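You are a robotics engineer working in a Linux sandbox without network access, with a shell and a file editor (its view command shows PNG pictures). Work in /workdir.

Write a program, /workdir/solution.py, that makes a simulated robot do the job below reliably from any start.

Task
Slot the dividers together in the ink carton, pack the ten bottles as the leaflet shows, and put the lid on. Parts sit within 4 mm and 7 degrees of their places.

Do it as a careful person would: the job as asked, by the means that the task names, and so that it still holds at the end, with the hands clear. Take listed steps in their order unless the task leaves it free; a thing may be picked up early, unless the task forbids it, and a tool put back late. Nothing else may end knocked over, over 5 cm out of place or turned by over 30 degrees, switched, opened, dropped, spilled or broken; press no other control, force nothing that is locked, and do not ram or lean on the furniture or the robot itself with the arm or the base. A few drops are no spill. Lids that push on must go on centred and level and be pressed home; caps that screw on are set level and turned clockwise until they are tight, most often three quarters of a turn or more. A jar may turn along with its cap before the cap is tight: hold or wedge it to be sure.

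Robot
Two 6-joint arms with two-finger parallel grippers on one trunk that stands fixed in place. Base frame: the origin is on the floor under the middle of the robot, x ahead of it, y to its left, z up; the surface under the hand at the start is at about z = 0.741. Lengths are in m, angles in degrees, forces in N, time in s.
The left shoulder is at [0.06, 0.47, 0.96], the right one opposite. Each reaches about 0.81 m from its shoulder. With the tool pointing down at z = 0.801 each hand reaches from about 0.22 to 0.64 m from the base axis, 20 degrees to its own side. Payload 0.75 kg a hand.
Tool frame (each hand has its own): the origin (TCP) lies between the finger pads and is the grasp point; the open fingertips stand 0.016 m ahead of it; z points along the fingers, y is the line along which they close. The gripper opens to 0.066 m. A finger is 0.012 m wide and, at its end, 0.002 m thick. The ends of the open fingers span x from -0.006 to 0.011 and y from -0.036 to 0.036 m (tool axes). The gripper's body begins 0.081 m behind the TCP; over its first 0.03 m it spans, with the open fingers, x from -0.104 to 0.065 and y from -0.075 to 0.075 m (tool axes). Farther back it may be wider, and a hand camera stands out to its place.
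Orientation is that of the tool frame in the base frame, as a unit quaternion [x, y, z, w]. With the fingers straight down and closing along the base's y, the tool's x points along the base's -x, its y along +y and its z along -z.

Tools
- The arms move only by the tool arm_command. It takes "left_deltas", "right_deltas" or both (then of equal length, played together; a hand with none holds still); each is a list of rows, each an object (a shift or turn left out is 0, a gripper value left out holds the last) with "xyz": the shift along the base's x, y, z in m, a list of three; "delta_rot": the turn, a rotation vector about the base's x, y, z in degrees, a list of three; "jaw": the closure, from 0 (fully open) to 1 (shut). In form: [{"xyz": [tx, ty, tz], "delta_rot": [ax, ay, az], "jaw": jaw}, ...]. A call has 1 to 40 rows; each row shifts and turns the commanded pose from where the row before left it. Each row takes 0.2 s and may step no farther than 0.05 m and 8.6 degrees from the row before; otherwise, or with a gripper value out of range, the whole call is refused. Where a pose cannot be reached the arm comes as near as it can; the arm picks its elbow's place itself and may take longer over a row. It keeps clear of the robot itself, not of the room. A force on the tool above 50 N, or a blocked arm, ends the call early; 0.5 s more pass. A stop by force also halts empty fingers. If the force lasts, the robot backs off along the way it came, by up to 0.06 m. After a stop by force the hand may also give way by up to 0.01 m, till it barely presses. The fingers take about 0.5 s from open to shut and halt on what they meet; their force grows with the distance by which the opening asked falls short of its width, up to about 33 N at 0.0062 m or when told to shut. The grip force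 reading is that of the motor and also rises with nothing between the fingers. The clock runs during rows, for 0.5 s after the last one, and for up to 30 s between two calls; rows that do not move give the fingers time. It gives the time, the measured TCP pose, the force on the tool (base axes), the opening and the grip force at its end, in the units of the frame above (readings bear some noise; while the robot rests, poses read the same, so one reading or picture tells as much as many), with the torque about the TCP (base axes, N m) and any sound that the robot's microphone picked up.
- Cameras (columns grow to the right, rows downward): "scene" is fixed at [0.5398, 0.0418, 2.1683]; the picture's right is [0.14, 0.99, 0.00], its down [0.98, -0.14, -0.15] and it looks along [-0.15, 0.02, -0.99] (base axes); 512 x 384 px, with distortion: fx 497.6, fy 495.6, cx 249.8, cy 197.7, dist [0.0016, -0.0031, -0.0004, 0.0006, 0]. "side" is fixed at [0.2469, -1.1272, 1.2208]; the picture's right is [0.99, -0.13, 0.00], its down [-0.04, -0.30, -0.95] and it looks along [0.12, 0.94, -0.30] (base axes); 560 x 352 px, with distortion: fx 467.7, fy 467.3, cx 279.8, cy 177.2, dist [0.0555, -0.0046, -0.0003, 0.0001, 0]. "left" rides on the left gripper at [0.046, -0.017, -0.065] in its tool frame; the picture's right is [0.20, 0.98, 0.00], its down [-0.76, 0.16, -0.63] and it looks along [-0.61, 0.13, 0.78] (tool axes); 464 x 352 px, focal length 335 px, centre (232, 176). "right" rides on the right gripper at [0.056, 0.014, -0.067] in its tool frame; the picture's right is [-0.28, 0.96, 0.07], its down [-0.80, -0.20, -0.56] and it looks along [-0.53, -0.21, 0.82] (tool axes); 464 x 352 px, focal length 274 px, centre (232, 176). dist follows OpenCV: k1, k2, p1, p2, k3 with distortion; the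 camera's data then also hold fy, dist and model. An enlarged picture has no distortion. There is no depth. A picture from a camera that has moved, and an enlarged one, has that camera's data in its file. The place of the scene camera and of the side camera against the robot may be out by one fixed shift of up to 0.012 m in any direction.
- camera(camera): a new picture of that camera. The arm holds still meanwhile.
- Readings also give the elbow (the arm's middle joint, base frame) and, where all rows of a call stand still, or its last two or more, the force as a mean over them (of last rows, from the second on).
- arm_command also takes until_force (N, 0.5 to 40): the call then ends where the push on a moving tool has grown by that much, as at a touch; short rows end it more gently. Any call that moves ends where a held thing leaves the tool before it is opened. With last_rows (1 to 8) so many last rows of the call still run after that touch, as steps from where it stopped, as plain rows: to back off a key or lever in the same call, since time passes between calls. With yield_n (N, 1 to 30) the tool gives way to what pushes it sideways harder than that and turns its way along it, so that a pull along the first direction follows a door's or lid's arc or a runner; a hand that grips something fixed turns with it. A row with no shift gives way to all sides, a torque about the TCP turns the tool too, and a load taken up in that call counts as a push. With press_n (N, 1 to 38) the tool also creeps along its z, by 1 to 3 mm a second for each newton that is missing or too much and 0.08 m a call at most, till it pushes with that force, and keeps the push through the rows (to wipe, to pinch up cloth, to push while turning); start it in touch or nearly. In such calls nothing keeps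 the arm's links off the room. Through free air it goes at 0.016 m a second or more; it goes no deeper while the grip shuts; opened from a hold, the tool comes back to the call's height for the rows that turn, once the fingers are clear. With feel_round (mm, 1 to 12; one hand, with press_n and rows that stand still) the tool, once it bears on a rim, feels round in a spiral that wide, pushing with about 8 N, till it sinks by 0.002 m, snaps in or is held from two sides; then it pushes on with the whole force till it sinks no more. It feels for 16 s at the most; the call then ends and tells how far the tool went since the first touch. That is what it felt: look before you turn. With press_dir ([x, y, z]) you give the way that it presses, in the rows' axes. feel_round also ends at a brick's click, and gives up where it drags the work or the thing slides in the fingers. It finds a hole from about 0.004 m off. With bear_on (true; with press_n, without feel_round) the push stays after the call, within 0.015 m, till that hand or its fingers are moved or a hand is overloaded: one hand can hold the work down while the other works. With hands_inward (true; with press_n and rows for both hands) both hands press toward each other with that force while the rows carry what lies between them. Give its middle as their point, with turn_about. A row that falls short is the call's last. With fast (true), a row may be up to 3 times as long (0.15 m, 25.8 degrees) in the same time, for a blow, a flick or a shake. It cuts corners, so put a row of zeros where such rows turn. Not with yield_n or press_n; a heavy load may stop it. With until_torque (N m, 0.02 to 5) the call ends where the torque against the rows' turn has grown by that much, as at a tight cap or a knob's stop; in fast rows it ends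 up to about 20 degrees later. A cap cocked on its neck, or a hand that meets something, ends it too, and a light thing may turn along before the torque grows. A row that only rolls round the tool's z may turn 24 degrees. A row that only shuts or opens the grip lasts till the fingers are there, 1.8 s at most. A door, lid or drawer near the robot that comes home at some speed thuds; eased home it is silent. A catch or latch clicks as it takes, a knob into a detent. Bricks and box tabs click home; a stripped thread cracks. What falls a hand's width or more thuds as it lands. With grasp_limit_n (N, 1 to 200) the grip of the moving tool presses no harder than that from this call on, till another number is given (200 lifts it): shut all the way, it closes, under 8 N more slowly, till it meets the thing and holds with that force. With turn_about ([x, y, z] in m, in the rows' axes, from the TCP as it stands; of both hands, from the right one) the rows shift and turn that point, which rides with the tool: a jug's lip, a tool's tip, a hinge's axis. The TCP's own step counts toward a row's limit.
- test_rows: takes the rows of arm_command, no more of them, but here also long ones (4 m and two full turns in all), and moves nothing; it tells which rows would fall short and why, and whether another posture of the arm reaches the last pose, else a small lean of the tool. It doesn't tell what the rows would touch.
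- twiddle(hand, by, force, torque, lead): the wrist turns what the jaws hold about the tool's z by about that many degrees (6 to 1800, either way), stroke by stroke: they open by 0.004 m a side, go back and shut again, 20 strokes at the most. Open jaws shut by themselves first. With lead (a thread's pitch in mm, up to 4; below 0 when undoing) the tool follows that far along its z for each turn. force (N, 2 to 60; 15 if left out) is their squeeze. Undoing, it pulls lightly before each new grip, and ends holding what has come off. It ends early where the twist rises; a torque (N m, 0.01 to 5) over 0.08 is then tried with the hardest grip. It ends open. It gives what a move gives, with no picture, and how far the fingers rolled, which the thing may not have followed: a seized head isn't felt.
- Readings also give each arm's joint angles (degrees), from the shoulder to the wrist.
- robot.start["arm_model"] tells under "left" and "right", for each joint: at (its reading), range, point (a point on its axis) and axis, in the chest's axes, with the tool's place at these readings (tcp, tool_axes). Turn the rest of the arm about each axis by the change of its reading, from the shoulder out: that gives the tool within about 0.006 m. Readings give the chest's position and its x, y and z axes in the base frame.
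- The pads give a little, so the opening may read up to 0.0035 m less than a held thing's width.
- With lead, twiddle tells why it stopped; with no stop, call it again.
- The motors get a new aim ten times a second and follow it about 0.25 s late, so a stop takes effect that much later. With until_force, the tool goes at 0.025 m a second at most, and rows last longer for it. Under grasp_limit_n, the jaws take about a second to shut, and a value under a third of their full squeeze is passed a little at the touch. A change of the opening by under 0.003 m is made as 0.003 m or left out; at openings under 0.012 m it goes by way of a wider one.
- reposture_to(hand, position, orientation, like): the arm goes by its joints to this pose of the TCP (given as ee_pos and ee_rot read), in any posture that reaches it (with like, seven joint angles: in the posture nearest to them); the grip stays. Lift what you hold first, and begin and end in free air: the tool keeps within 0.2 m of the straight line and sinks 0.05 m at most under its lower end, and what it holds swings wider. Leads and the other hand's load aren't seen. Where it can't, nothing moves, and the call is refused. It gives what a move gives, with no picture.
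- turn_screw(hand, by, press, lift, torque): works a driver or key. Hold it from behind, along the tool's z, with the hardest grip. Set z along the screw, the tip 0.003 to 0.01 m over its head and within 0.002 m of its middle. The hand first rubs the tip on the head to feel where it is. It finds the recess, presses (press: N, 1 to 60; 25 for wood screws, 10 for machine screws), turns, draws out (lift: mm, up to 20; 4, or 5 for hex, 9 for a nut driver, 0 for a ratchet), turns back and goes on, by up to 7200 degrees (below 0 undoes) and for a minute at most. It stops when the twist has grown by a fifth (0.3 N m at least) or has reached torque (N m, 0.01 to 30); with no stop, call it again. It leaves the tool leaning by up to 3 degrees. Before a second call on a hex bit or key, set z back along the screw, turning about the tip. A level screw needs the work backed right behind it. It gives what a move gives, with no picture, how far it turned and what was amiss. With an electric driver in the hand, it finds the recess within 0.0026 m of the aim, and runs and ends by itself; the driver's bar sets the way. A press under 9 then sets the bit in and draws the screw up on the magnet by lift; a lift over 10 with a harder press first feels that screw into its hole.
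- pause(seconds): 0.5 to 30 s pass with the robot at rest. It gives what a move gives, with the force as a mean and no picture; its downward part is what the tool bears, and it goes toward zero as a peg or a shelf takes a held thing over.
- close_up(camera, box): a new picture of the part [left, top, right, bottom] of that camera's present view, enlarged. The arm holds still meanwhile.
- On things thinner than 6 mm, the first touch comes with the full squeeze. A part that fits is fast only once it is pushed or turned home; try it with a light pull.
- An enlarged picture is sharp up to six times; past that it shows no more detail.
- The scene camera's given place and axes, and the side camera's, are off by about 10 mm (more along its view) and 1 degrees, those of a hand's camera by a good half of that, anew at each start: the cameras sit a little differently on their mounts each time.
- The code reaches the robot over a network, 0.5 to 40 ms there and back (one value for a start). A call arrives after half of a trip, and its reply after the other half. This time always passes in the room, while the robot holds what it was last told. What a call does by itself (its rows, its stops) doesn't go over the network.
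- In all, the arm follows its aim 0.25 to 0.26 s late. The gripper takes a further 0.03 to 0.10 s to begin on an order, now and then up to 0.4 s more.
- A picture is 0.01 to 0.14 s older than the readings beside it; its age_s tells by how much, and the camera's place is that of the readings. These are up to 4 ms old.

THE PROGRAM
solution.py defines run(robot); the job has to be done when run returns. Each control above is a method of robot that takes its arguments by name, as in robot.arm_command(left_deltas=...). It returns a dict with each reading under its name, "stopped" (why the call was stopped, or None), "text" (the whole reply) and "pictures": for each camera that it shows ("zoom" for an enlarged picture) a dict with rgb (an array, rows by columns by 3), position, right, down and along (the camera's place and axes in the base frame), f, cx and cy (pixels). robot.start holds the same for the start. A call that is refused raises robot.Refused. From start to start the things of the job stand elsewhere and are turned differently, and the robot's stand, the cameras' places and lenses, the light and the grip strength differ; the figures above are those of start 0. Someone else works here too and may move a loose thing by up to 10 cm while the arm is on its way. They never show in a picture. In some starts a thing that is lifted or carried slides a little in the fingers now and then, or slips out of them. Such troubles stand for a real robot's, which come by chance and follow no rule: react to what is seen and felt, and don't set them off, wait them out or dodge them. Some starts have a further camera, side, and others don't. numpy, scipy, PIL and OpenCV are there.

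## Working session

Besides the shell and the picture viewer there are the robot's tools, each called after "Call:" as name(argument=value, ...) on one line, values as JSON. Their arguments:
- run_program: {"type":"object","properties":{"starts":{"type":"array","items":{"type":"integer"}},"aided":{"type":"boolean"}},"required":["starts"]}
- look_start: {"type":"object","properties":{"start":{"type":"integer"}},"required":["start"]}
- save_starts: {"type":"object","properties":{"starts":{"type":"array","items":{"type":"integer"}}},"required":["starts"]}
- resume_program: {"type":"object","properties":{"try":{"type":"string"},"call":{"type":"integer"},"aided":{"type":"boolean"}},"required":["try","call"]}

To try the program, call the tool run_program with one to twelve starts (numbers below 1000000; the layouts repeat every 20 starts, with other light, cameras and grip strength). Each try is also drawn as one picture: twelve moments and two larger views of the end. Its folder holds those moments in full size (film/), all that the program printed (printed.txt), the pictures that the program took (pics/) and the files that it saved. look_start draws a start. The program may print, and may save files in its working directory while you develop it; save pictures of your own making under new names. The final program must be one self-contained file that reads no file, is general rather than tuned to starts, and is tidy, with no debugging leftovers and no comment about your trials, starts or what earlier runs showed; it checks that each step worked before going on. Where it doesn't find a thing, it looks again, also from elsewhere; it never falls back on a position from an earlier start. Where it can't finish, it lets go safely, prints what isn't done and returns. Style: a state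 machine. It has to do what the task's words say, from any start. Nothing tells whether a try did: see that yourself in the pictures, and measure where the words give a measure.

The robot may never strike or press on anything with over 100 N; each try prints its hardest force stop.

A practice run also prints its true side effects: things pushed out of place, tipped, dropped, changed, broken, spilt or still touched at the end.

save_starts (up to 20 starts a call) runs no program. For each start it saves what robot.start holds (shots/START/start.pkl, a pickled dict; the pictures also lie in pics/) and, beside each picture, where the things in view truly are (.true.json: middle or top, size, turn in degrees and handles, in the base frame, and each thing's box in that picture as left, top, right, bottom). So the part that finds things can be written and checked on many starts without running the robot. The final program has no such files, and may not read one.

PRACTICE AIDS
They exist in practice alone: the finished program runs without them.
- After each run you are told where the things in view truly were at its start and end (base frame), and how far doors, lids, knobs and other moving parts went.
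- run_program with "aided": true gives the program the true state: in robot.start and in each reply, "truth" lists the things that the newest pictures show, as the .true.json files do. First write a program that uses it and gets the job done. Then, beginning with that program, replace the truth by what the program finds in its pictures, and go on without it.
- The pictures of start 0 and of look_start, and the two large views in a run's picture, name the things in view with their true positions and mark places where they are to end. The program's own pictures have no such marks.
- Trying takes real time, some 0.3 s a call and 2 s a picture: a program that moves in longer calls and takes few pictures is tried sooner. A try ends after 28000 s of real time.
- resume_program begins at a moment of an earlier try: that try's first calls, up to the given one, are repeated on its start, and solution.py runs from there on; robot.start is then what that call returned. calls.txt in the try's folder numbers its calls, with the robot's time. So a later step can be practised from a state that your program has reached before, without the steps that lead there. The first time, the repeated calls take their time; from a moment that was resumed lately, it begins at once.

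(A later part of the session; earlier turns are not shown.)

```bash
cd /workdir; ls; wc -l src/*; cat src/10_base* src/20_shapes*
```

```text
dev
frozen
mont.py
pics
runs
shots
solution.py
src
src_023
start0
v
   255 src/10_base.py
   253 src/20_shapes.py
   222 src/30_vision.py
   359 src/40_world.py
   331 src/50_arm.py
   210 src/60_plan.py
   518 src/70_job.py
  2148 total
"""Packs the ink carton: slots the dividers together, puts in the ten bottles, fits the lid.

The parts fit to about a millimetre, while the arms and cameras are off by far more. So every
picture is matched against the outlines of the parts, and the matches feed one Kalman filter that
holds the parts' poses together with the errors of the cameras and the joints. A state machine
(class Job) works from that estimate and checks each step by sight and by feel.

Lengths are in metres and angles in radians; the shapes of the parts are written in millimetres.
A pose is a 4 x 4 matrix.
"""
import itertools
from collections import namedtuple

import cv2
import numpy as np
from numpy.linalg import inv, norm
from scipy.spatial.transform import Rotation

MM = 1e-3
DEG = np.pi / 180
IDENTITY = np.eye(4)


# ------------------------------------------------------------------------------------ geometry

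def shift(x=0.0, y=0.0, z=0.0):
    """A pure shift; arrays give a stack of poses."""
    offset = np.stack(np.broadcast_arrays(x, y, z), axis=-1)
    pose = np.tile(np.eye(4), offset.shape[:-1] + (1, 1))
    pose[..., :3, 3] = offset
    return pose


def turn(axis, angle):
    """A pure turn about "x", "y" or "z"; an array gives a stack of poses."""
    i, j = {"x": (1, 2), "y": (2, 0), "z": (0, 1)}[axis]
    pose = shift(np.zeros(np.shape(angle)))
    pose[..., i, i] = pose[..., j, j] = np.cos(angle)
    pose[..., j, i] = np.sin(angle)
    pose[..., i, j] = -np.sin(angle)
    return pose


def stretch(scale):
    return np.eye(4) * np.where(np.arange(4) < 3, np.asarray(scale)[..., None, None], 1)


def to_pose(step):
    """The pose of a step: a shift and a rotation vector."""
    step = np.asarray(step, float)
    pose = shift(step[..., 0], step[..., 1], step[..., 2])
    pose[..., :3, :3] = Rotation.from_rotvec(step[..., 3:6]).as_matrix()
    return pose


def to_step(pose):
    return np.r_[pose[:3, 3], Rotation.from_matrix(pose[:3, :3]).as_rotvec()]


def step_between(start, end):
    """The shift and rotation vector, in the base's axes, that lead from one pose to another."""
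    return np.r_[end[:3, 3] - start[:3, 3], to_step(end @ inv(start))[3:]]


def carry(pose, points):
    """Points (n, 3) of a frame, as seen from outside it."""
    return points @ np.swapaxes(pose[..., :3, :3], -1, -2) + pose[..., None, :3, 3]


def raised(pose, height):
    return shift(z=height) @ pose


def yaw_of(pose):
    return np.arctan2(pose[..., 1, 0], pose[..., 0, 0])


def on_ground(pose):
    """The level pose at height zero with the same place and yaw."""
    return shift(*pose[:2, 3]) @ turn("z", yaw_of(pose))


def tilt_of(pose):
    return np.arccos(np.clip(pose[..., 2, 2], -1, 1))


def unit(vectors):
    return vectors / np.maximum(norm(vectors, axis=-1, keepdims=True), 1e-12)


def ramp(value, zero, one):
    return np.clip((value - zero) / (one - zero), 0, 1)


def grid(*axes):
    """All combinations of the given values, as one flat array for each axis."""
    return [values.ravel() for values in np.meshgrid(*axes, indexing="ij")]


def spread(x, y, z, roll, pitch, yaw):
    """Six sizes that go with a step, given in millimetres and degrees."""
    return np.array([x * MM, y * MM, z * MM, roll * DEG, pitch * DEG, yaw * DEG])


# ---------------------------------------------------------------------------------- kinematics

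ELBOW_OFFSET, UPPER_ARM, FOREARM, HAND_LENGTH = 0.05955, 0.3, 0.3, 0.1998
SHOULDERS = {"left": shift(0.06, 0.47, 0.96), "right": shift(0.06, -0.47, 0.96)}
POINTING_DOWN = turn("y", np.pi)


def joint_frames(q):
    """The frames of the six joints and of the tool, seen from the shoulder."""
    frames = [turn("z", q[..., 0])]
    for link in (turn("y", q[..., 1]),
                 shift(ELBOW_OFFSET, 0, UPPER_ARM) @ turn("y", q[..., 2] - np.pi / 2),
                 shift(FOREARM) @ turn("x", q[..., 3]),
                 turn("y", q[..., 4]),
                 turn("x", q[..., 5]),
                 shift(HAND_LENGTH) @ turn("y", np.pi / 2)):
        frames.append(frames[-1] @ link)
    return frames


def joint_twists(frames):
    """For each joint a column: the velocity that it gives the origin, and its axis."""
    axes = np.array([frame[:3, k] for frame, k in zip(frames, (2, 1, 1, 0, 1, 0))])
    points = np.array([frame[:3, 3] for frame in frames[:6]])
    return np.hstack([np.cross(points, axes), axes]).T


def joints_for(tool):
    """Joint angles for tool poses seen from the shoulder; NaN where out of reach."""
    x, y, z = np.moveaxis(tool[..., :3, 3] - HAND_LENGTH * tool[..., :3, 2], -1, 0)
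    upper, crank = np.hypot(ELBOW_OFFSET, UPPER_ARM), np.arctan2(ELBOW_OFFSET, UPPER_ARM)
    span = np.sqrt(x * x + y * y + z * z)
    with np.errstate(invalid="ignore"):
        rise = np.arccos((upper ** 2 + span ** 2 - FOREARM ** 2) / (2 * upper * span))
        bend = np.arccos((upper ** 2 + FOREARM ** 2 - span ** 2) / (2 * upper * FOREARM))
    waist = np.arctan2(y, x)
    shoulder = np.pi / 2 - np.arctan2(z, np.hypot(x, y)) - rise - crank
    elbow = np.pi - bend + crank
    wrist = turn("y", np.pi / 2 - shoulder - elbow) @ turn("z", -waist) @ tool @ turn("y", -np.pi / 2)
    return np.stack([waist, shoulder, elbow,
                     np.arctan2(wrist[..., 1, 0], -wrist[..., 2, 0]),
                     np.arccos(np.clip(wrist[..., 0, 0], -1, 1)),
                     np.arctan2(wrist[..., 0, 1], wrist[..., 0, 2])], axis=-1)


# ------------------------------------------------------------------------------- the estimate

class Belief:
    """A joint Gaussian estimate of everything that is only roughly known."""

    def __init__(self):
        self.mean = np.zeros(0)
        self.cov = np.zeros((0, 0))

    def add(self, sigma):
        """Adds unknowns with mean zero and returns their place in the state."""
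        span = slice(len(self.mean), len(self.mean) + len(sigma))
        self.mean = np.pad(self.mean, (0, len(sigma)))
        self.cov = np.pad(self.cov, (0, len(sigma)))
        self.reset(span, sigma)
        return span

    def reset(self, span, sigma):
        self.mean[span] = self.cov[span, :] = self.cov[:, span] = 0
        self.cov[span, span] = np.diag(np.square(sigma))

    def absorb(self, model, info, pull):
        """Iterated Kalman update with the likelihood exp(pull . m - m . info . m / 2).

        model() gives m and its Jacobian at the present mean.
        """
        start = self.mean.copy()
        for _ in range(3):
            value, jacobian = model()
            cross = self.cov @ jacobian.T
            gain = cross @ inv(np.eye(len(value)) + info @ jacobian @ cross)
            self.mean = start + gain @ (pull + info @ (jacobian @ (self.mean - start) - value))
        cov = self.cov - gain @ info @ cross.T
        self.cov = (cov + cov.T) / 2


class Frame:
    """A pose in the estimate: a nominal pose on a parent frame, followed by an unknown step."""

    def __init__(self, belief, parent, nominal, sigma):
        self.belief, self.parent, self.nominal = belief, parent, nominal
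        self.span = belief.add(sigma)

    def put(self, parent, nominal, sigma):
        """Forgets what was known and starts afresh on this parent."""
        self.parent, self.nominal = parent, nominal
        self.belief.reset(self.span, sigma)

    def loosen(self, sigma):
        """Allows for a further unknown step."""
        self.belief.cov[self.span, self.span] += np.diag(np.square(sigma))

    @property
    def local(self):
        return self.nominal @ to_pose(self.belief.mean[self.span])

    @property
    def pose(self):
        return self.parent.pose @ self.local if self.parent else self.local

    def linearise(self):
        """The pose, and its twist in the base frame for each unknown of the estimate."""
        base, twists = (self.parent.linearise() if self.parent
                        else (np.eye(4), np.zeros((6, len(self.belief.mean)))))
        pose, axes = base @ self.local, (base @ self.nominal)[:3, :3]
        twists[:, self.span] = np.block([[axes, np.cross(pose[:3, 3], axes.T).T],
                                         [np.zeros((3, 3)), axes]])
        return pose, twists


class ToolFrame:
    """A hand's true pose: the joint readings, each with an unknown offset, from the shoulder."""

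    OFFSETS = np.array([0.8, 0.5, 0.5, 3.0, 3.0, 2.0]) * DEG

    def __init__(self, belief, shoulder):
        self.belief, self.shoulder = belief, shoulder
        self.span = belief.add(self.OFFSETS)
        self.reading = np.zeros(6)

    def frames_at(self, reading):
        shoulder = self.shoulder.pose
        return [shoulder @ frame for frame in joint_frames(reading + self.belief.mean[self.span])]

    def reading_for(self, pose):
        return joints_for(inv(self.shoulder.pose) @ pose) - self.belief.mean[self.span]

    @property
    def pose(self):
        return self.frames_at(self.reading)[-1]

    def linearise(self):
        twists, frames = self.shoulder.linearise()[1], self.frames_at(self.reading)
        twists[:, self.span] = joint_twists(frames)
        return frames[-1], twists


def own_steps(pose, twists):
    """Twists in the base frame, written as steps of a frame at that pose."""
    back = pose[:3, :3].T
    return np.vstack([back @ (twists[:3] + np.cross(twists[3:].T, pose[:3, 3]).T), back @ twists[3:]])


def root_of(cov):
    values, vectors = np.linalg.eigh(cov)
    return vectors * np.sqrt(np.maximum(values, 0))


# -------------------------------------------------------------------------------------- shapes
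# Each has its origin in the middle of its foot and its length along x.

CARTON_SIZE, WALL, FLOOR = (220.0, 90.3, 62.65), 2.85, 3.8
LID_SIZE, HANDLE_LENGTH, HANDLE_HEIGHT, HANDLE_RADIUS = (229.0, 99.15, 43.7), 78.0, 67.65, 3.85
RACK_SIZE, RACK_FLOOR, RACK_SLOTS = (68.3, 172.7, 21.0), 7.7, 35.3 * np.arange(-2, 3)
LONG_LENGTH, SHORT_LENGTH, CARD_THICKNESS, CARD_HEIGHT, CHAMFER = 212.7, 82.9, 2.85, 56.9, 2.95
BODY_RADIUS, BODY_HEIGHT, CAP_RADIUS, CAP_FOOT, BOTTLE_HEIGHT = 18.6, 53.9, 11.15, 65.0, 84.25
LABEL_HEIGHTS = (19.7, 47.0)
CELL_PITCH = 43.35
SLOTS = CELL_PITCH * np.array([-1.5, 1.5, -0.5, 0.5])
LEAFLET_WIDTH, LEAFLET_HEIGHT, LEAFLET_LEAN = 441.0, 319.0, 29 * DEG

INKS = ("red", "blue", "black")
EAST, NORTH, UP = np.eye(3)


class Shape:
    """What a thing looks like and what room it takes.

    edges: points on its outlines, for exact matching. Each row holds the point, the way the edge
        runs, the normals of the two faces that meet there, whether the first of them is a top face
        that catches the light and, for the outline of a round bar, the bar's radius.
    boxes, drums: solids, for what it hides and what may hit it.
    probes: pairs of points that should both have (or not both have) a colour, for finding it.
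    """

    def __init__(self):
        self.edges, self.boxes, self.drums, self.probes = np.zeros((0, 14)), [], [], []

    @property
    def extent(self):
        """No solid part is farther than this from the origin."""
        return max([norm(np.maximum(-low, high)) for low, high in self.boxes]
                   + [norm(drum[1:]) for drum in self.drums])

    def add_edge(self, points, tangent, face, other_face, lit=False, radius=0.0):
        rows = np.zeros((len(points), 14))
        rows[:, 0:3], rows[:, 3:6], rows[:, 6:9], rows[:, 9:12] = points * MM, tangent, face, other_face
        rows[:, 12], rows[:, 13] = lit, radius * MM
        self.edges = np.vstack([self.edges, rows])

    def add_line(self, start, end, face, other_face, pitch=2.0, **kind):
        way = np.subtract(end, start)
        count = max(1, round(norm(way) / pitch))
        self.add_edge(start + np.outer((np.arange(count) + 0.5) / count, way), unit(way),
                      face, other_face, **kind)

    def add_bar(self, start, end, radius, pitch=1.0):
        for side in (-1, 1):
            self.add_line(start, end, UP, -UP, pitch, radius=side * radius)

    def add_box(self, low, high):
        self.boxes.append((np.multiply(low, MM), np.multiply(high, MM)))

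    def add_probes(self, colour, weight, points, twins=None):
        pairs = np.stack([points, points if twins is None else twins]) * MM
        self.probes.append((colour, weight, pairs))


def radials(count):
    angles = np.arange(count) * 2 * np.pi / count
    return np.column_stack([np.cos(angles), np.sin(angles), np.zeros(count)])


def border(length, width, pitch):
    """Points round a level rectangle."""
    corners = np.array([[1, 1, 0], [-1, 1, 0], [-1, -1, 0], [1, -1, 0], [1, 1, 0]]) * [length, width, 0] / 2
    return np.vstack([np.linspace(a, b, max(1, round(norm(b - a) / pitch)), endpoint=False)
                      for a, b in itertools.pairwise(corners)])


def block_shape(size, wall=None):
    """A brown block, or with a wall thickness an open box."""
    shape, half, top = Shape(), np.array([size[0], size[1], 0]) / 2, size[2] * UP
    for out in (EAST, NORTH, -EAST, -NORTH):
        along = np.cross(UP, out)
        a, b = (out - along) * half, (out + along) * half
        shape.add_line(a + top, b + top, UP, out, lit=True)
        shape.add_line(a, b, out, out, pitch=5)
        shape.add_line(b, b + top, out, along)
        if wall:
            shape.add_line(a + top + wall * (along - out), b + top - wall * (along + out), UP, -out, lit=True)
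            shape.add_box(*np.sort([a, b + top - wall * out], axis=0))
    shape.add_box(-half, half + (FLOOR * UP if wall else top))
    for weight, margin in ((0.7, -8), (0.3, -40), (-1, 10)):
        points = border(size[0] + margin, size[1] + margin, 18)
        shape.add_probes("brown", weight, points, points + top)
    return shape


def lid_shape():
    shape, end, height = block_shape(LID_SIZE), HANDLE_LENGTH / 2, HANDLE_HEIGHT
    shape.add_bar((8 - end, 0, height), (end - 8, 0, height), HANDLE_RADIUS)
    shape.add_box((-end - HANDLE_RADIUS, -HANDLE_RADIUS, LID_SIZE[2]),
                  (end + HANDLE_RADIUS, HANDLE_RADIUS, height + HANDLE_RADIUS))
    bar = np.linspace((8 - end, 0, height), (end - 8, 0, height), 7)
    shape.add_probes("brown", -0.3, bar)
    return shape


def carton_shape():
    shape = block_shape(CARTON_SIZE, WALL)
    shape.add_probes("white", -2, np.linspace((0, -35, CARTON_SIZE[2]), (0, 35, CARTON_SIZE[2]), 15))
    return shape


def divider_shape(length, slots):
    """A card with cut corners; slots are those that open upward."""
    shape, end, top, cut = Shape(), length / 2, CARD_HEIGHT, CHAMFER
    outline = [(cut - end, 0), (-end, cut), (-end, top - cut), (cut - end, top)]
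    for x in sorted(slots):
        outline += [(x - 5, top), (x - 2, top - 5), (x - 2, top / 2),
                    (x + 2, top / 2), (x + 2, top - 5), (x + 5, top)]
    outline += [(end - cut, top), (end, top - cut), (end, cut), (end - cut, 0), (cut - end, 0)]
    corners = np.insert(np.array(outline, float), 1, 0, axis=1)
    normals = unit(np.cross(np.diff(corners, axis=0), NORTH))
    half = NORTH * CARD_THICKNESS / 2
    for k, (a, b) in enumerate(itertools.pairwise(corners)):
        for side in (-1, 1):
            shape.add_line(a + side * half, b + side * half, normals[k], side * NORTH,
                           pitch=1.5, lit=normals[k][2] > 0.6)
        tells_length = abs(a[0]) == end - cut and a[2] == top
        shape.add_line(a - half / 2, a + half / 2, normals[k], normals[k - 1], pitch=0.16 if tells_length else 0.7)
    shape.add_box(-end * EAST - half, end * EAST + half + top * UP)
    return shape


def full_rack_shape():
    """The rack with the upper edge of a card over each slot."""
    shape = block_shape(RACK_SIZE)
    for slot, side in itertools.product(RACK_SLOTS, (-1, 1)):
        middle = (slot + side * CARD_THICKNESS / 2) * NORTH + (RACK_FLOOR + CARD_HEIGHT) * UP
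        shape.add_line(middle - 30 * EAST, middle + 30 * EAST, UP, side * NORTH, lit=True)
    return shape


def bottle_shape(ink):
    shape, out = Shape(), radials(64)
    around = np.cross(UP, out)
    shape.add_edge(CAP_RADIUS * out + BOTTLE_HEIGHT * UP, around, UP, out)
    shape.add_edge(BODY_RADIUS * out + BODY_HEIGHT * UP, around, -out, -out)
    for height in LABEL_HEIGHTS:
        shape.add_edge(BODY_RADIUS * out + height * UP, around, out - 0.1 * UP, out - 0.1 * UP)
    shape.add_bar((CAP_FOOT + 2) * UP, (BOTTLE_HEIGHT - 1) * UP, CAP_RADIUS, pitch=1.5)
    shape.add_bar(6 * UP, (BODY_HEIGHT - 1) * UP, BODY_RADIUS, pitch=2.0)
    shape.drums = MM * np.array([[0, BODY_HEIGHT, BODY_RADIUS], [0, BODY_HEIGHT + 5, BODY_RADIUS - 4],
                                 [CAP_FOOT, BOTTLE_HEIGHT, CAP_RADIUS]])
    out = radials(10)
    shape.add_probes(ink, 0.5, (CAP_RADIUS - 3) * out + BOTTLE_HEIGHT * UP)
    shape.add_probes(ink, 0.5, (BODY_RADIUS - 3) * out + BODY_HEIGHT * UP)
    shape.add_probes("table", -0.3, (BODY_RADIUS - 4) * out + 8 * UP)
    ring = (BODY_RADIUS + 4) * out
    shape.add_probes(ink, -1, ring + LABEL_HEIGHTS[1] * UP, (CAP_RADIUS + 5) * out + BOTTLE_HEIGHT * UP)
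    return shape


def fallen_bottle_shape(ink):
    """Only the probes, for a bottle that lies along x with the middle of its label over the origin."""
    def upper_side(lengths, radius):
        along, angle = grid(lengths - np.mean(LABEL_HEIGHTS), np.array([-35, 0, 35]) * DEG)
        return np.column_stack([along, radius * np.sin(angle), BODY_RADIUS + radius * np.cos(angle)])

    shape, label = Shape(), upper_side((24, 30, 37, 43), BODY_RADIUS)
    shape.add_probes(ink, 0.4, upper_side((5, 14, 51), BODY_RADIUS))
    shape.add_probes(ink, 0.3, upper_side((60, 70, 80), CAP_RADIUS))
    shape.add_probes("white", 0.3, label)
    shape.add_probes(ink, -0.5, label)
    shape.add_probes("table", -0.5, label)
    return shape


def on_leaflet(left, right, bottom, top, count=3):
    """Points of a patch of the sheet, which is measured from the middle of its lower edge."""
    across, up = grid(np.linspace(left, right, count), np.linspace(bottom, top, count))
    return np.column_stack([up * np.sin(LEAFLET_LEAN), -across, up * np.cos(LEAFLET_LEAN) + 2])


def leaflet_shape():
    shape, half = Shape(), LEAFLET_WIDTH / 2
    for low, high in itertools.pairwise(np.linspace(0, LEAFLET_HEIGHT, 13)):
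        shape.add_box((low * np.sin(LEAFLET_LEAN), -half, 0), (220, half, high * np.cos(LEAFLET_LEAN)))
    blank = [(115, 210, 108, 185), (0, 210, 294, 312), (-212, -168, 8, 92), (-45, 16, 8, 80),
             (195, 214, 8, 90), (85, 125, 47, 49)]
    drawn = [(29, 182, 17, 38), (29, 182, 58, 79), (-135, -75, 35, 55), (-190, -130, 218, 232),
             (35, 70, 135, 148)]
    beside = [(-half - 7, -half - 7, 10, 300), (half + 7, half + 7, 10, 300), (-200, 200, -10, -10)]
    for colour, weight, patches in (("white", 0.5, blank), ("brown", 0.5, drawn), ("white", -0.5, drawn),
                                    ("brown", -0.5, blank), ("white", -0.2, beside)):
        shape.add_probes(colour, weight, np.vstack([on_leaflet(*patch) for patch in patches]))
    return shape


def fingers_shape():
    """The edges of the fully open fingers that their own camera sees, in the tool frame."""
    shape = Shape()
    for side in (-1, 1):
        for line in (((-2.1, 33.33, 17.05), (8.0, 33.33, 17.05)), ((-2.1, 33.33, 17.05), (-11.69, 35.92, -10.58)),
                     ((8.0, 35.11, 17.05), (13.56, 47.16, -10.58))):
            shape.add_line(*np.multiply(line, (1, side, 1)), UP, -UP, pitch=0.7)
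    return shape


OPEN_FINGERS = fingers_shape()
CARTON, LID, LEAFLET = carton_shape(), lid_shape(), leaflet_shape()
RACK, FULL_RACK = block_shape(RACK_SIZE), full_rack_shape()
LONG_DIVIDER, SHORT_DIVIDER = divider_shape(LONG_LENGTH, SLOTS), divider_shape(SHORT_LENGTH, ())
BOTTLES = {ink: bottle_shape(ink) for ink in INKS}
FALLEN_BOTTLES = {ink: fallen_bottle_shape(ink) for ink in INKS}


def distance_to(shape, points):
    """How far points of the shape's own frame are from its solids; below zero inside."""
    excesses = [np.maximum(low - points, points - high) for low, high in shape.boxes]
    for low, high, radius in shape.drums:
        excesses.append(np.stack([norm(points[..., :2], axis=-1) - radius,
                                  np.maximum(low - points[..., 2], points[..., 2] - high)], axis=-1))
    return np.min([norm(np.maximum(excess, 0), axis=-1) + np.minimum(excess.max(axis=-1), 0)
                   for excess in excesses], axis=0)


def skin_of(shape):
    """Points round the top and the foot of a shape's solids."""
    rims = [border(*(high - low)[:2], 0.008) + np.r_[(low + high)[:2] / 2, z]
            for low, high in shape.boxes for z in (low[2], high[2])]
    return np.vstack(rims + [drum[2] * radials(12) + z * UP for drum in shape.drums for z in drum[:2]])


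def hidden_by(boxes, drums, eye, points, margin):
    """Which points the solids, grown by the margin, hide from the eye."""
    rays, hidden = points - eye + 1e-12, np.zeros(len(points), bool)
    for low, high in boxes:
        near, far = np.sort([(low - margin - eye) / rays, (high + margin - eye) / rays], axis=0)
        hidden |= np.maximum(near.max(axis=1), 0) < np.minimum(far.min(axis=1), 1)
    for low, high, radius in drums:
        near, far = np.sort(np.outer([low - margin - eye[2], high + margin - eye[2]], 1 / rays[:, 2]), axis=0)
        square = np.sum(rays[:, :2] ** 2, axis=1)
        nearest = -rays[:, :2] @ eye[:2] / square
        half = np.sqrt(np.maximum(nearest ** 2 - (eye[:2] @ eye[:2] - (radius + margin) ** 2) / square, 0))
        hidden |= np.maximum(near, nearest - half).clip(min=0) < np.minimum(far, nearest + half).clip(max=1)
    return hidden


def finger_points(gap):
    """Points along the edges of the two fingers, in the tool frame: (2, n, 3)."""
    levels = np.array([17, 13, 9, 4, 0, -6, -13, -20, -29, -38, -46, -52, -58, -66, -81])
    back, front, inner, outer = (np.interp(levels, [-81, -58, -46, -29, 17], values) for values in (
        [-17, -21, -25, -18.5, -2.5], [17, 20, 22, 17.5, 8], [5, 5, 5, 4, 0], [25, 25, 25, 22, 2]))
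    finger = np.vstack([np.column_stack([x, y, levels]) for x in (back, front) for y in (inner, outer)])
    finger = finger * MM + gap / 2 * NORTH
    return np.stack([finger, finger * [1, -1, 1]])
```

```bash
cd /workdir; cat src/30_vision*
```

```text
# -------------------------------------------------------------------------------------- vision

RANDOM = np.random.default_rng(0)
HALF_HIDDEN_MATCH, GOOD_MATCH, SURE_MATCH = 0.36, 0.45, 0.56
GOOD_RESEMBLANCE = 0.3

Guess = namedtuple("Guess", "resemblance pose scale")
Match = namedtuple("Match", "pose scale info pull quality count")


class Picture:
    """An undistorted picture, the camera's frame, and which pixels the robot leaves clear."""

    def __init__(self, shot, frame):
        self.frame, self.f = frame, shot["f"]
        self.centre = np.array([shot["cx"], shot["cy"]]) - 0.5
        self.rgb = cv2.GaussianBlur(np.asarray(shot["rgb"], np.float32), (0, 0), 0.6)
        self.clear = np.pad(np.ones(np.subtract(self.rgb.shape[:2], 6), np.uint8), 3)
        self.colours = None

    def project(self, points):
        """Pixels of points that are given in the camera's frame."""
        return self.centre + self.f * points[..., :2] / np.maximum(points[..., 2:], 1e-4)

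    def lookup(self, layer, pixels):
        column, row = np.moveaxis(np.rint(pixels).astype(int), -1, 0)
        return layer[row.clip(0, layer.shape[0] - 1), column.clip(0, layer.shape[1] - 1)]

    def cover(self, points, margin):
        """Marks the convex hull of these points of the base frame as hidden."""
        points = carry(inv(self.frame.pose), points)
        points = (points[points[:, 2] > 2 * MM, None] + margin * radials(6)).reshape(-1, 3)
        if len(points):
            cv2.fillConvexPoly(self.clear, cv2.convexHull(self.project(points).astype(np.int32)), 0)

    def classify(self, table_height):
        """Rates each pixel for each colour of the job, taking the table's own colour as the reference."""
        smooth = np.log(cv2.GaussianBlur(self.rgb, (0, 0), 0.8) + 6)
        spots = np.column_stack(grid(np.arange(0.3, 0.6, 0.01), np.arange(-0.55, 0.6, 0.01), table_height))
        pixels = self.project(carry(inv(self.frame.pose), spots))
        samples = self.lookup(smooth, pixels)[self.lookup(self.clear, pixels) > 0]
        if len(samples) < 50:
            samples = smooth[self.clear > 0][::20]
        greenness = samples[:, 1] - samples[:, 0]
        red, green, blue = np.moveaxis(smooth - np.median(samples[greenness >= np.median(greenness)], axis=0), 2, 0)
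        redness, blueness = smooth[..., 0] - smooth[..., 1], smooth[..., 2] - smooth[..., 1]
        warmth = redness - blueness
        grey = ramp(np.abs(warmth), 0.42, 0.28)
        rating = {
            "red": ramp(redness + 0.5 * np.minimum(blueness, 0), 0.3, 0.5),
            "blue": ramp(blueness, 0.2, 0.35) * ramp(warmth, -0.25, -0.45),
            "black": grey * ramp(red - green, 0.05, 0.13) * ramp(green, 0.3, 0.05),
            "white": grey * ramp(red - green, 0.04, 0.1) * ramp(np.minimum(red, blue + 0.1), 0.1, 0.25),
            "table": (ramp(red - green, 0.13, 0.06) * ramp(np.abs(blue - green), 0.2, 0.1)
                      * ramp(green, -1.2, -0.8))}
        rating["brown"] = (ramp(red - green, 0.15, 0.3) * ramp(warmth, 0.1, 0.25) * (1 - rating["red"])
                           * (1 - rating["white"] * ramp(green, 0.2, 0.4)))
        self.colours = {name: np.where(self.clear, layer, 0.3).astype(np.float32)
                        for name, layer in rating.items()}

    def resemblance(self, shape, poses):
        """How well the colours speak for the shape at each of these poses; 1 at best."""
        poses, total = inv(self.frame.pose) @ poses, 0
        for colour, weight, pairs in shape.probes:
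            seen = [self.lookup(self.colours[colour], self.project(carry(poses, points)))
                    for points in pairs]
            total = total + weight * np.minimum(*seen).mean(axis=-1)
        return total

    def edges_across(self, pixels, normals, signs, reach):
        """The clearest edges within reach along each normal: their offsets and strengths (n, k)."""
        steps = np.arange(-reach - 1, reach + 1.5, 0.5)
        strip = 0
        for aside in (-1.2, 0, 1.2):
            spots = (pixels + aside * normals[:, ::-1] * [1, -1])[:, None] + steps[:, None] * normals[:, None]
            strip = strip + cv2.remap(self.rgb, spots.astype(np.float32), None, cv2.INTER_CUBIC) / 3
        slope = strip[:, 2:] - strip[:, :-2]
        size = norm(slope, axis=2)
        before, here, after = size[:, :-2], size[:, 1:-1], size[:, 2:]
        contrast = here / (strip[:, 2:-2].mean(axis=2) + 40)
        strength = contrast ** 2 / (contrast ** 2 + 0.04 ** 2) * (here > before) * (here >= after)
        strength *= np.where(slope[:, 1:-1] @ [1, -0.4, 0] * signs[:, None] < 0, 0.3, 1)
        strength *= self.lookup(self.clear, spots[:, 2:-2])
        strength *= np.sqrt(here / (cv2.dilate(here, np.ones((1, 13), np.uint8)) + 1e-6))
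        offsets = steps[2:-2] + 0.25 * (before - after) / np.minimum(before - 2 * here + after, -1e-6)
        best = np.argsort(-strength, axis=1)[:, :3 + reach // 5]
        return np.take_along_axis(offsets, best, 1).clip(-99, 99), np.take_along_axis(strength, best, 1)


class Outline:
    """The edge points of a shape that a picture should show, and how they move with the shape."""

    def __init__(self, picture, shape, pose, scale, others):
        camera = picture.frame.pose
        seen = inv(camera) @ pose
        points, tangent, face, other_face, lit, radius = np.split(shape.edges, [3, 6, 9, 12, 13], axis=1)
        to_eye = inv(seen)[:3, 3] / scale - points
        across = np.cross(tangent, to_eye)
        nearness = radius / np.maximum(norm(across, axis=1, keepdims=True), 1e-6)
        points = points + radius * (np.sqrt(np.maximum(1 - nearness ** 2, 0)) * unit(across)
                                    + nearness * np.cross(unit(across), tangent))
        facing = np.maximum(np.sum(face * to_eye, axis=1), np.sum(other_face * to_eye, axis=1))
        spots = carry(seen, scale * points)
        keep = np.flatnonzero((facing > 0) & (np.abs(nearness[:, 0]) < 0.8) & (spots[:, 2] > 0.02)
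                              & (norm(across, axis=1) > 0.2 * norm(to_eye, axis=1))
                              & (picture.lookup(picture.clear, picture.project(spots)) > 0))
        keep = keep[~hidden_by([], shape.drums, inv(seen)[:3, 3] / scale, points[keep], -0.3 * MM)]
        for other_shape, other_pose in others:
            if len(keep):
                back = inv(other_pose)
                keep = keep[~hidden_by(other_shape.boxes, other_shape.drums, (back @ camera)[:3, 3],
                                       carry(back @ pose, scale * points[keep]), 1.2 * MM)]
        points, spots, turned = points[keep], spots[keep], seen[:3, :3]
        self.pixels = picture.project(spots)
        self.per_metre = picture.f / spots[:, 2]
        plane = np.cross(spots, tangent[keep] @ turned.T)
        plane /= np.maximum(norm(plane[:, :2], axis=1, keepdims=True), 1e-12)
        self.normals = plane[:, :2]
        gradient = self.per_metre[:, None] * plane @ turned
        self.jacobian = np.column_stack([gradient, np.cross(scale * points, gradient),
                                         np.sum(points * gradient, axis=1)])
        self.signs = (-np.sign(np.sum(gradient * other_face[keep], axis=1)) * lit[keep, 0]
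                      * (np.sum(face * to_eye, axis=1)[keep] > 0))


def closest_edges(offsets, strengths, expected, width):
    """For each outline point, the offset of the edge that suits it best, and how well it does."""
    suits = strengths * np.exp(-0.5 * ((offsets - expected[:, None]) / width[:, None]) ** 2)
    rows, best = np.arange(len(suits)), suits.argmax(axis=1)
    return offsets[rows, best], suits[rows, best]


def anneal(score, count, first=600, later=150, rounds=9):
    """Maximises score(guesses, width) over vectors of standard normal unknowns, coarse to fine."""
    guesses = np.vstack([np.zeros(count), 1.2 * RANDOM.standard_normal((first, count))])
    for width in 0.5 * 0.65 ** np.arange(rounds):
        elite = guesses[np.argsort(-score(guesses, width))[:12]]
        parents = elite[RANDOM.integers(12, size=(3, later))]
        guesses = np.vstack([elite, parents[0] + 0.5 * (parents[1] - parents[2])
                             + 0.6 * width * RANDOM.standard_normal((later, count))])
    return elite[0]


def match_outline(picture, shape, pose, scale, cov, others):
    """Fits a shape to a picture's edges; cov is the doubt about its pose (as own step) and scale.

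    Returns a Match, or None if too little of the shape is in view.
    """
    root, guess = root_of(cov), np.zeros(7)
    for first in (True, False, False):
        step = root @ guess
        outline = Outline(picture, shape, pose @ to_pose(step), scale + step[6], others)
        count = len(outline.pixels)
        if count < 25:
            return None
        moves = outline.jacobian @ root
        doubt = norm(moves, axis=1)
        noise = np.hypot(0.35, 0.15 * MM * outline.per_metre)
        reach = int(np.clip(3 * np.percentile(doubt, 90), 4, 50)) if first else 5
        offsets, strengths = picture.edges_across(outline.pixels, outline.normals, outline.signs, reach)
        offsets += (moves @ guess)[:, None]
        if first:
            few = slice(None, None, 1 + count // 160)

            def score(guesses, width):
                miss = offsets[few] - (guesses @ moves[few].T)[..., None]
                suits = strengths[few] / (1 + (miss / np.hypot(2 * noise, 0.5 * width * doubt)[few, None]) ** 2)
                return suits.max(axis=2).mean(axis=1) - 0.004 * np.sum(guesses ** 2, axis=1)

            guess = anneal(score, 7, *((600, 150) if reach > 5 else (60, 30, 4)))
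        for width in (4, 3, 2, 2):
            found, suits = closest_edges(offsets, strengths, moves @ guess, width * noise)
            weights = suits / noise ** 2 / (2 + count / 30)
            guess = np.linalg.solve(moves.T * weights @ moves + np.eye(7), moves.T @ (weights * found))
    weighted = outline.jacobian.T * weights
    step = root @ guess
    return Match(pose @ to_pose(step), scale + step[6], weighted @ outline.jacobian,
                 weighted @ (found - moves @ guess), suits.mean(), count)


def likely_poses(picture, shape, table, scale, yaws, count, scale_doubt=0.0):
    """The most promising distinct Guesses at where on the table a shape stands, best first."""
    pitch = 0.006 if len(yaws) == 1 else 0.015
    places = table @ shift(*grid(np.arange(0.12, 0.92, pitch), np.arange(-0.8, 0.85, pitch)))
    colour, _, pairs = shape.probes[0]
    tops = picture.project(carry(inv(picture.frame.pose) @ places, pairs[1, ::3]))
    places = places[np.mean(picture.lookup(picture.colours[colour], tops) > 0.5, axis=1) > 0.1]
    if not len(places):
        return []
    scores = np.array([picture.resemblance(shape, places @ turn("z", yaw) @ stretch(scale)) for yaw in yaws])
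    poses, scores = places @ turn("z", yaws[scores.argmax(axis=0)]), scores.max(axis=0)
    sigma, found = np.array([pitch, pitch, 6 * DEG * (len(yaws) > 1), scale_doubt]), []
    while len(found) < count and scores.max() > 0.1:
        seed = poses[scores.argmax()]

        def guess(unknowns):
            x, y, yaw, growth = (unknowns * sigma).T
            pose = seed @ shift(x, y) @ turn("z", yaw)
            return Guess(picture.resemblance(shape, pose @ stretch(scale + growth)), pose, scale + growth)

        found.append(guess(anneal(lambda unknowns, _: guess(unknowns).resemblance, 4, 300, 100, 7)))
        scores[norm(poses[:, :2, 3] - seed[:2, 3], axis=1) < 4.5 * pitch] = 0
    return sorted(found, key=lambda entry: -entry.resemblance)


def stitch(whole, tiles):
    """One large shot out of enlarged tiles, each brought to the brightness of the whole view."""
    zoom = tiles[0]["f"] / whole["f"]
    rough = cv2.resize(np.asarray(whole["rgb"], np.float32), None, fx=zoom, fy=zoom)
    large = {"rgb": rough.copy(), "f": tiles[0]["f"], "cx": zoom * whole["cx"], "cy": zoom * whole["cy"]}
    for tile in tiles:
        k = large["f"] / tile["f"]
        warp = np.array([[k, 0, large["cx"] - 0.5 - k * (tile["cx"] - 0.5)],
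                         [0, k, large["cy"] - 0.5 - k * (tile["cy"] - 0.5)]])
        rgb = np.asarray(tile["rgb"], np.float32)
        inner = np.pad(np.ones(np.subtract(rgb.shape[:2], 4), np.uint8), 2)
        inside = cv2.warpAffine(inner, warp, rough.shape[1::-1], flags=cv2.INTER_NEAREST) > 0
        pixels = cv2.warpAffine(rgb, warp, rough.shape[1::-1], flags=cv2.INTER_CUBIC)[inside].clip(min=0)
        large["rgb"][inside] = pixels * rough[inside].mean(axis=0) / pixels.mean(axis=0)
    return large
```

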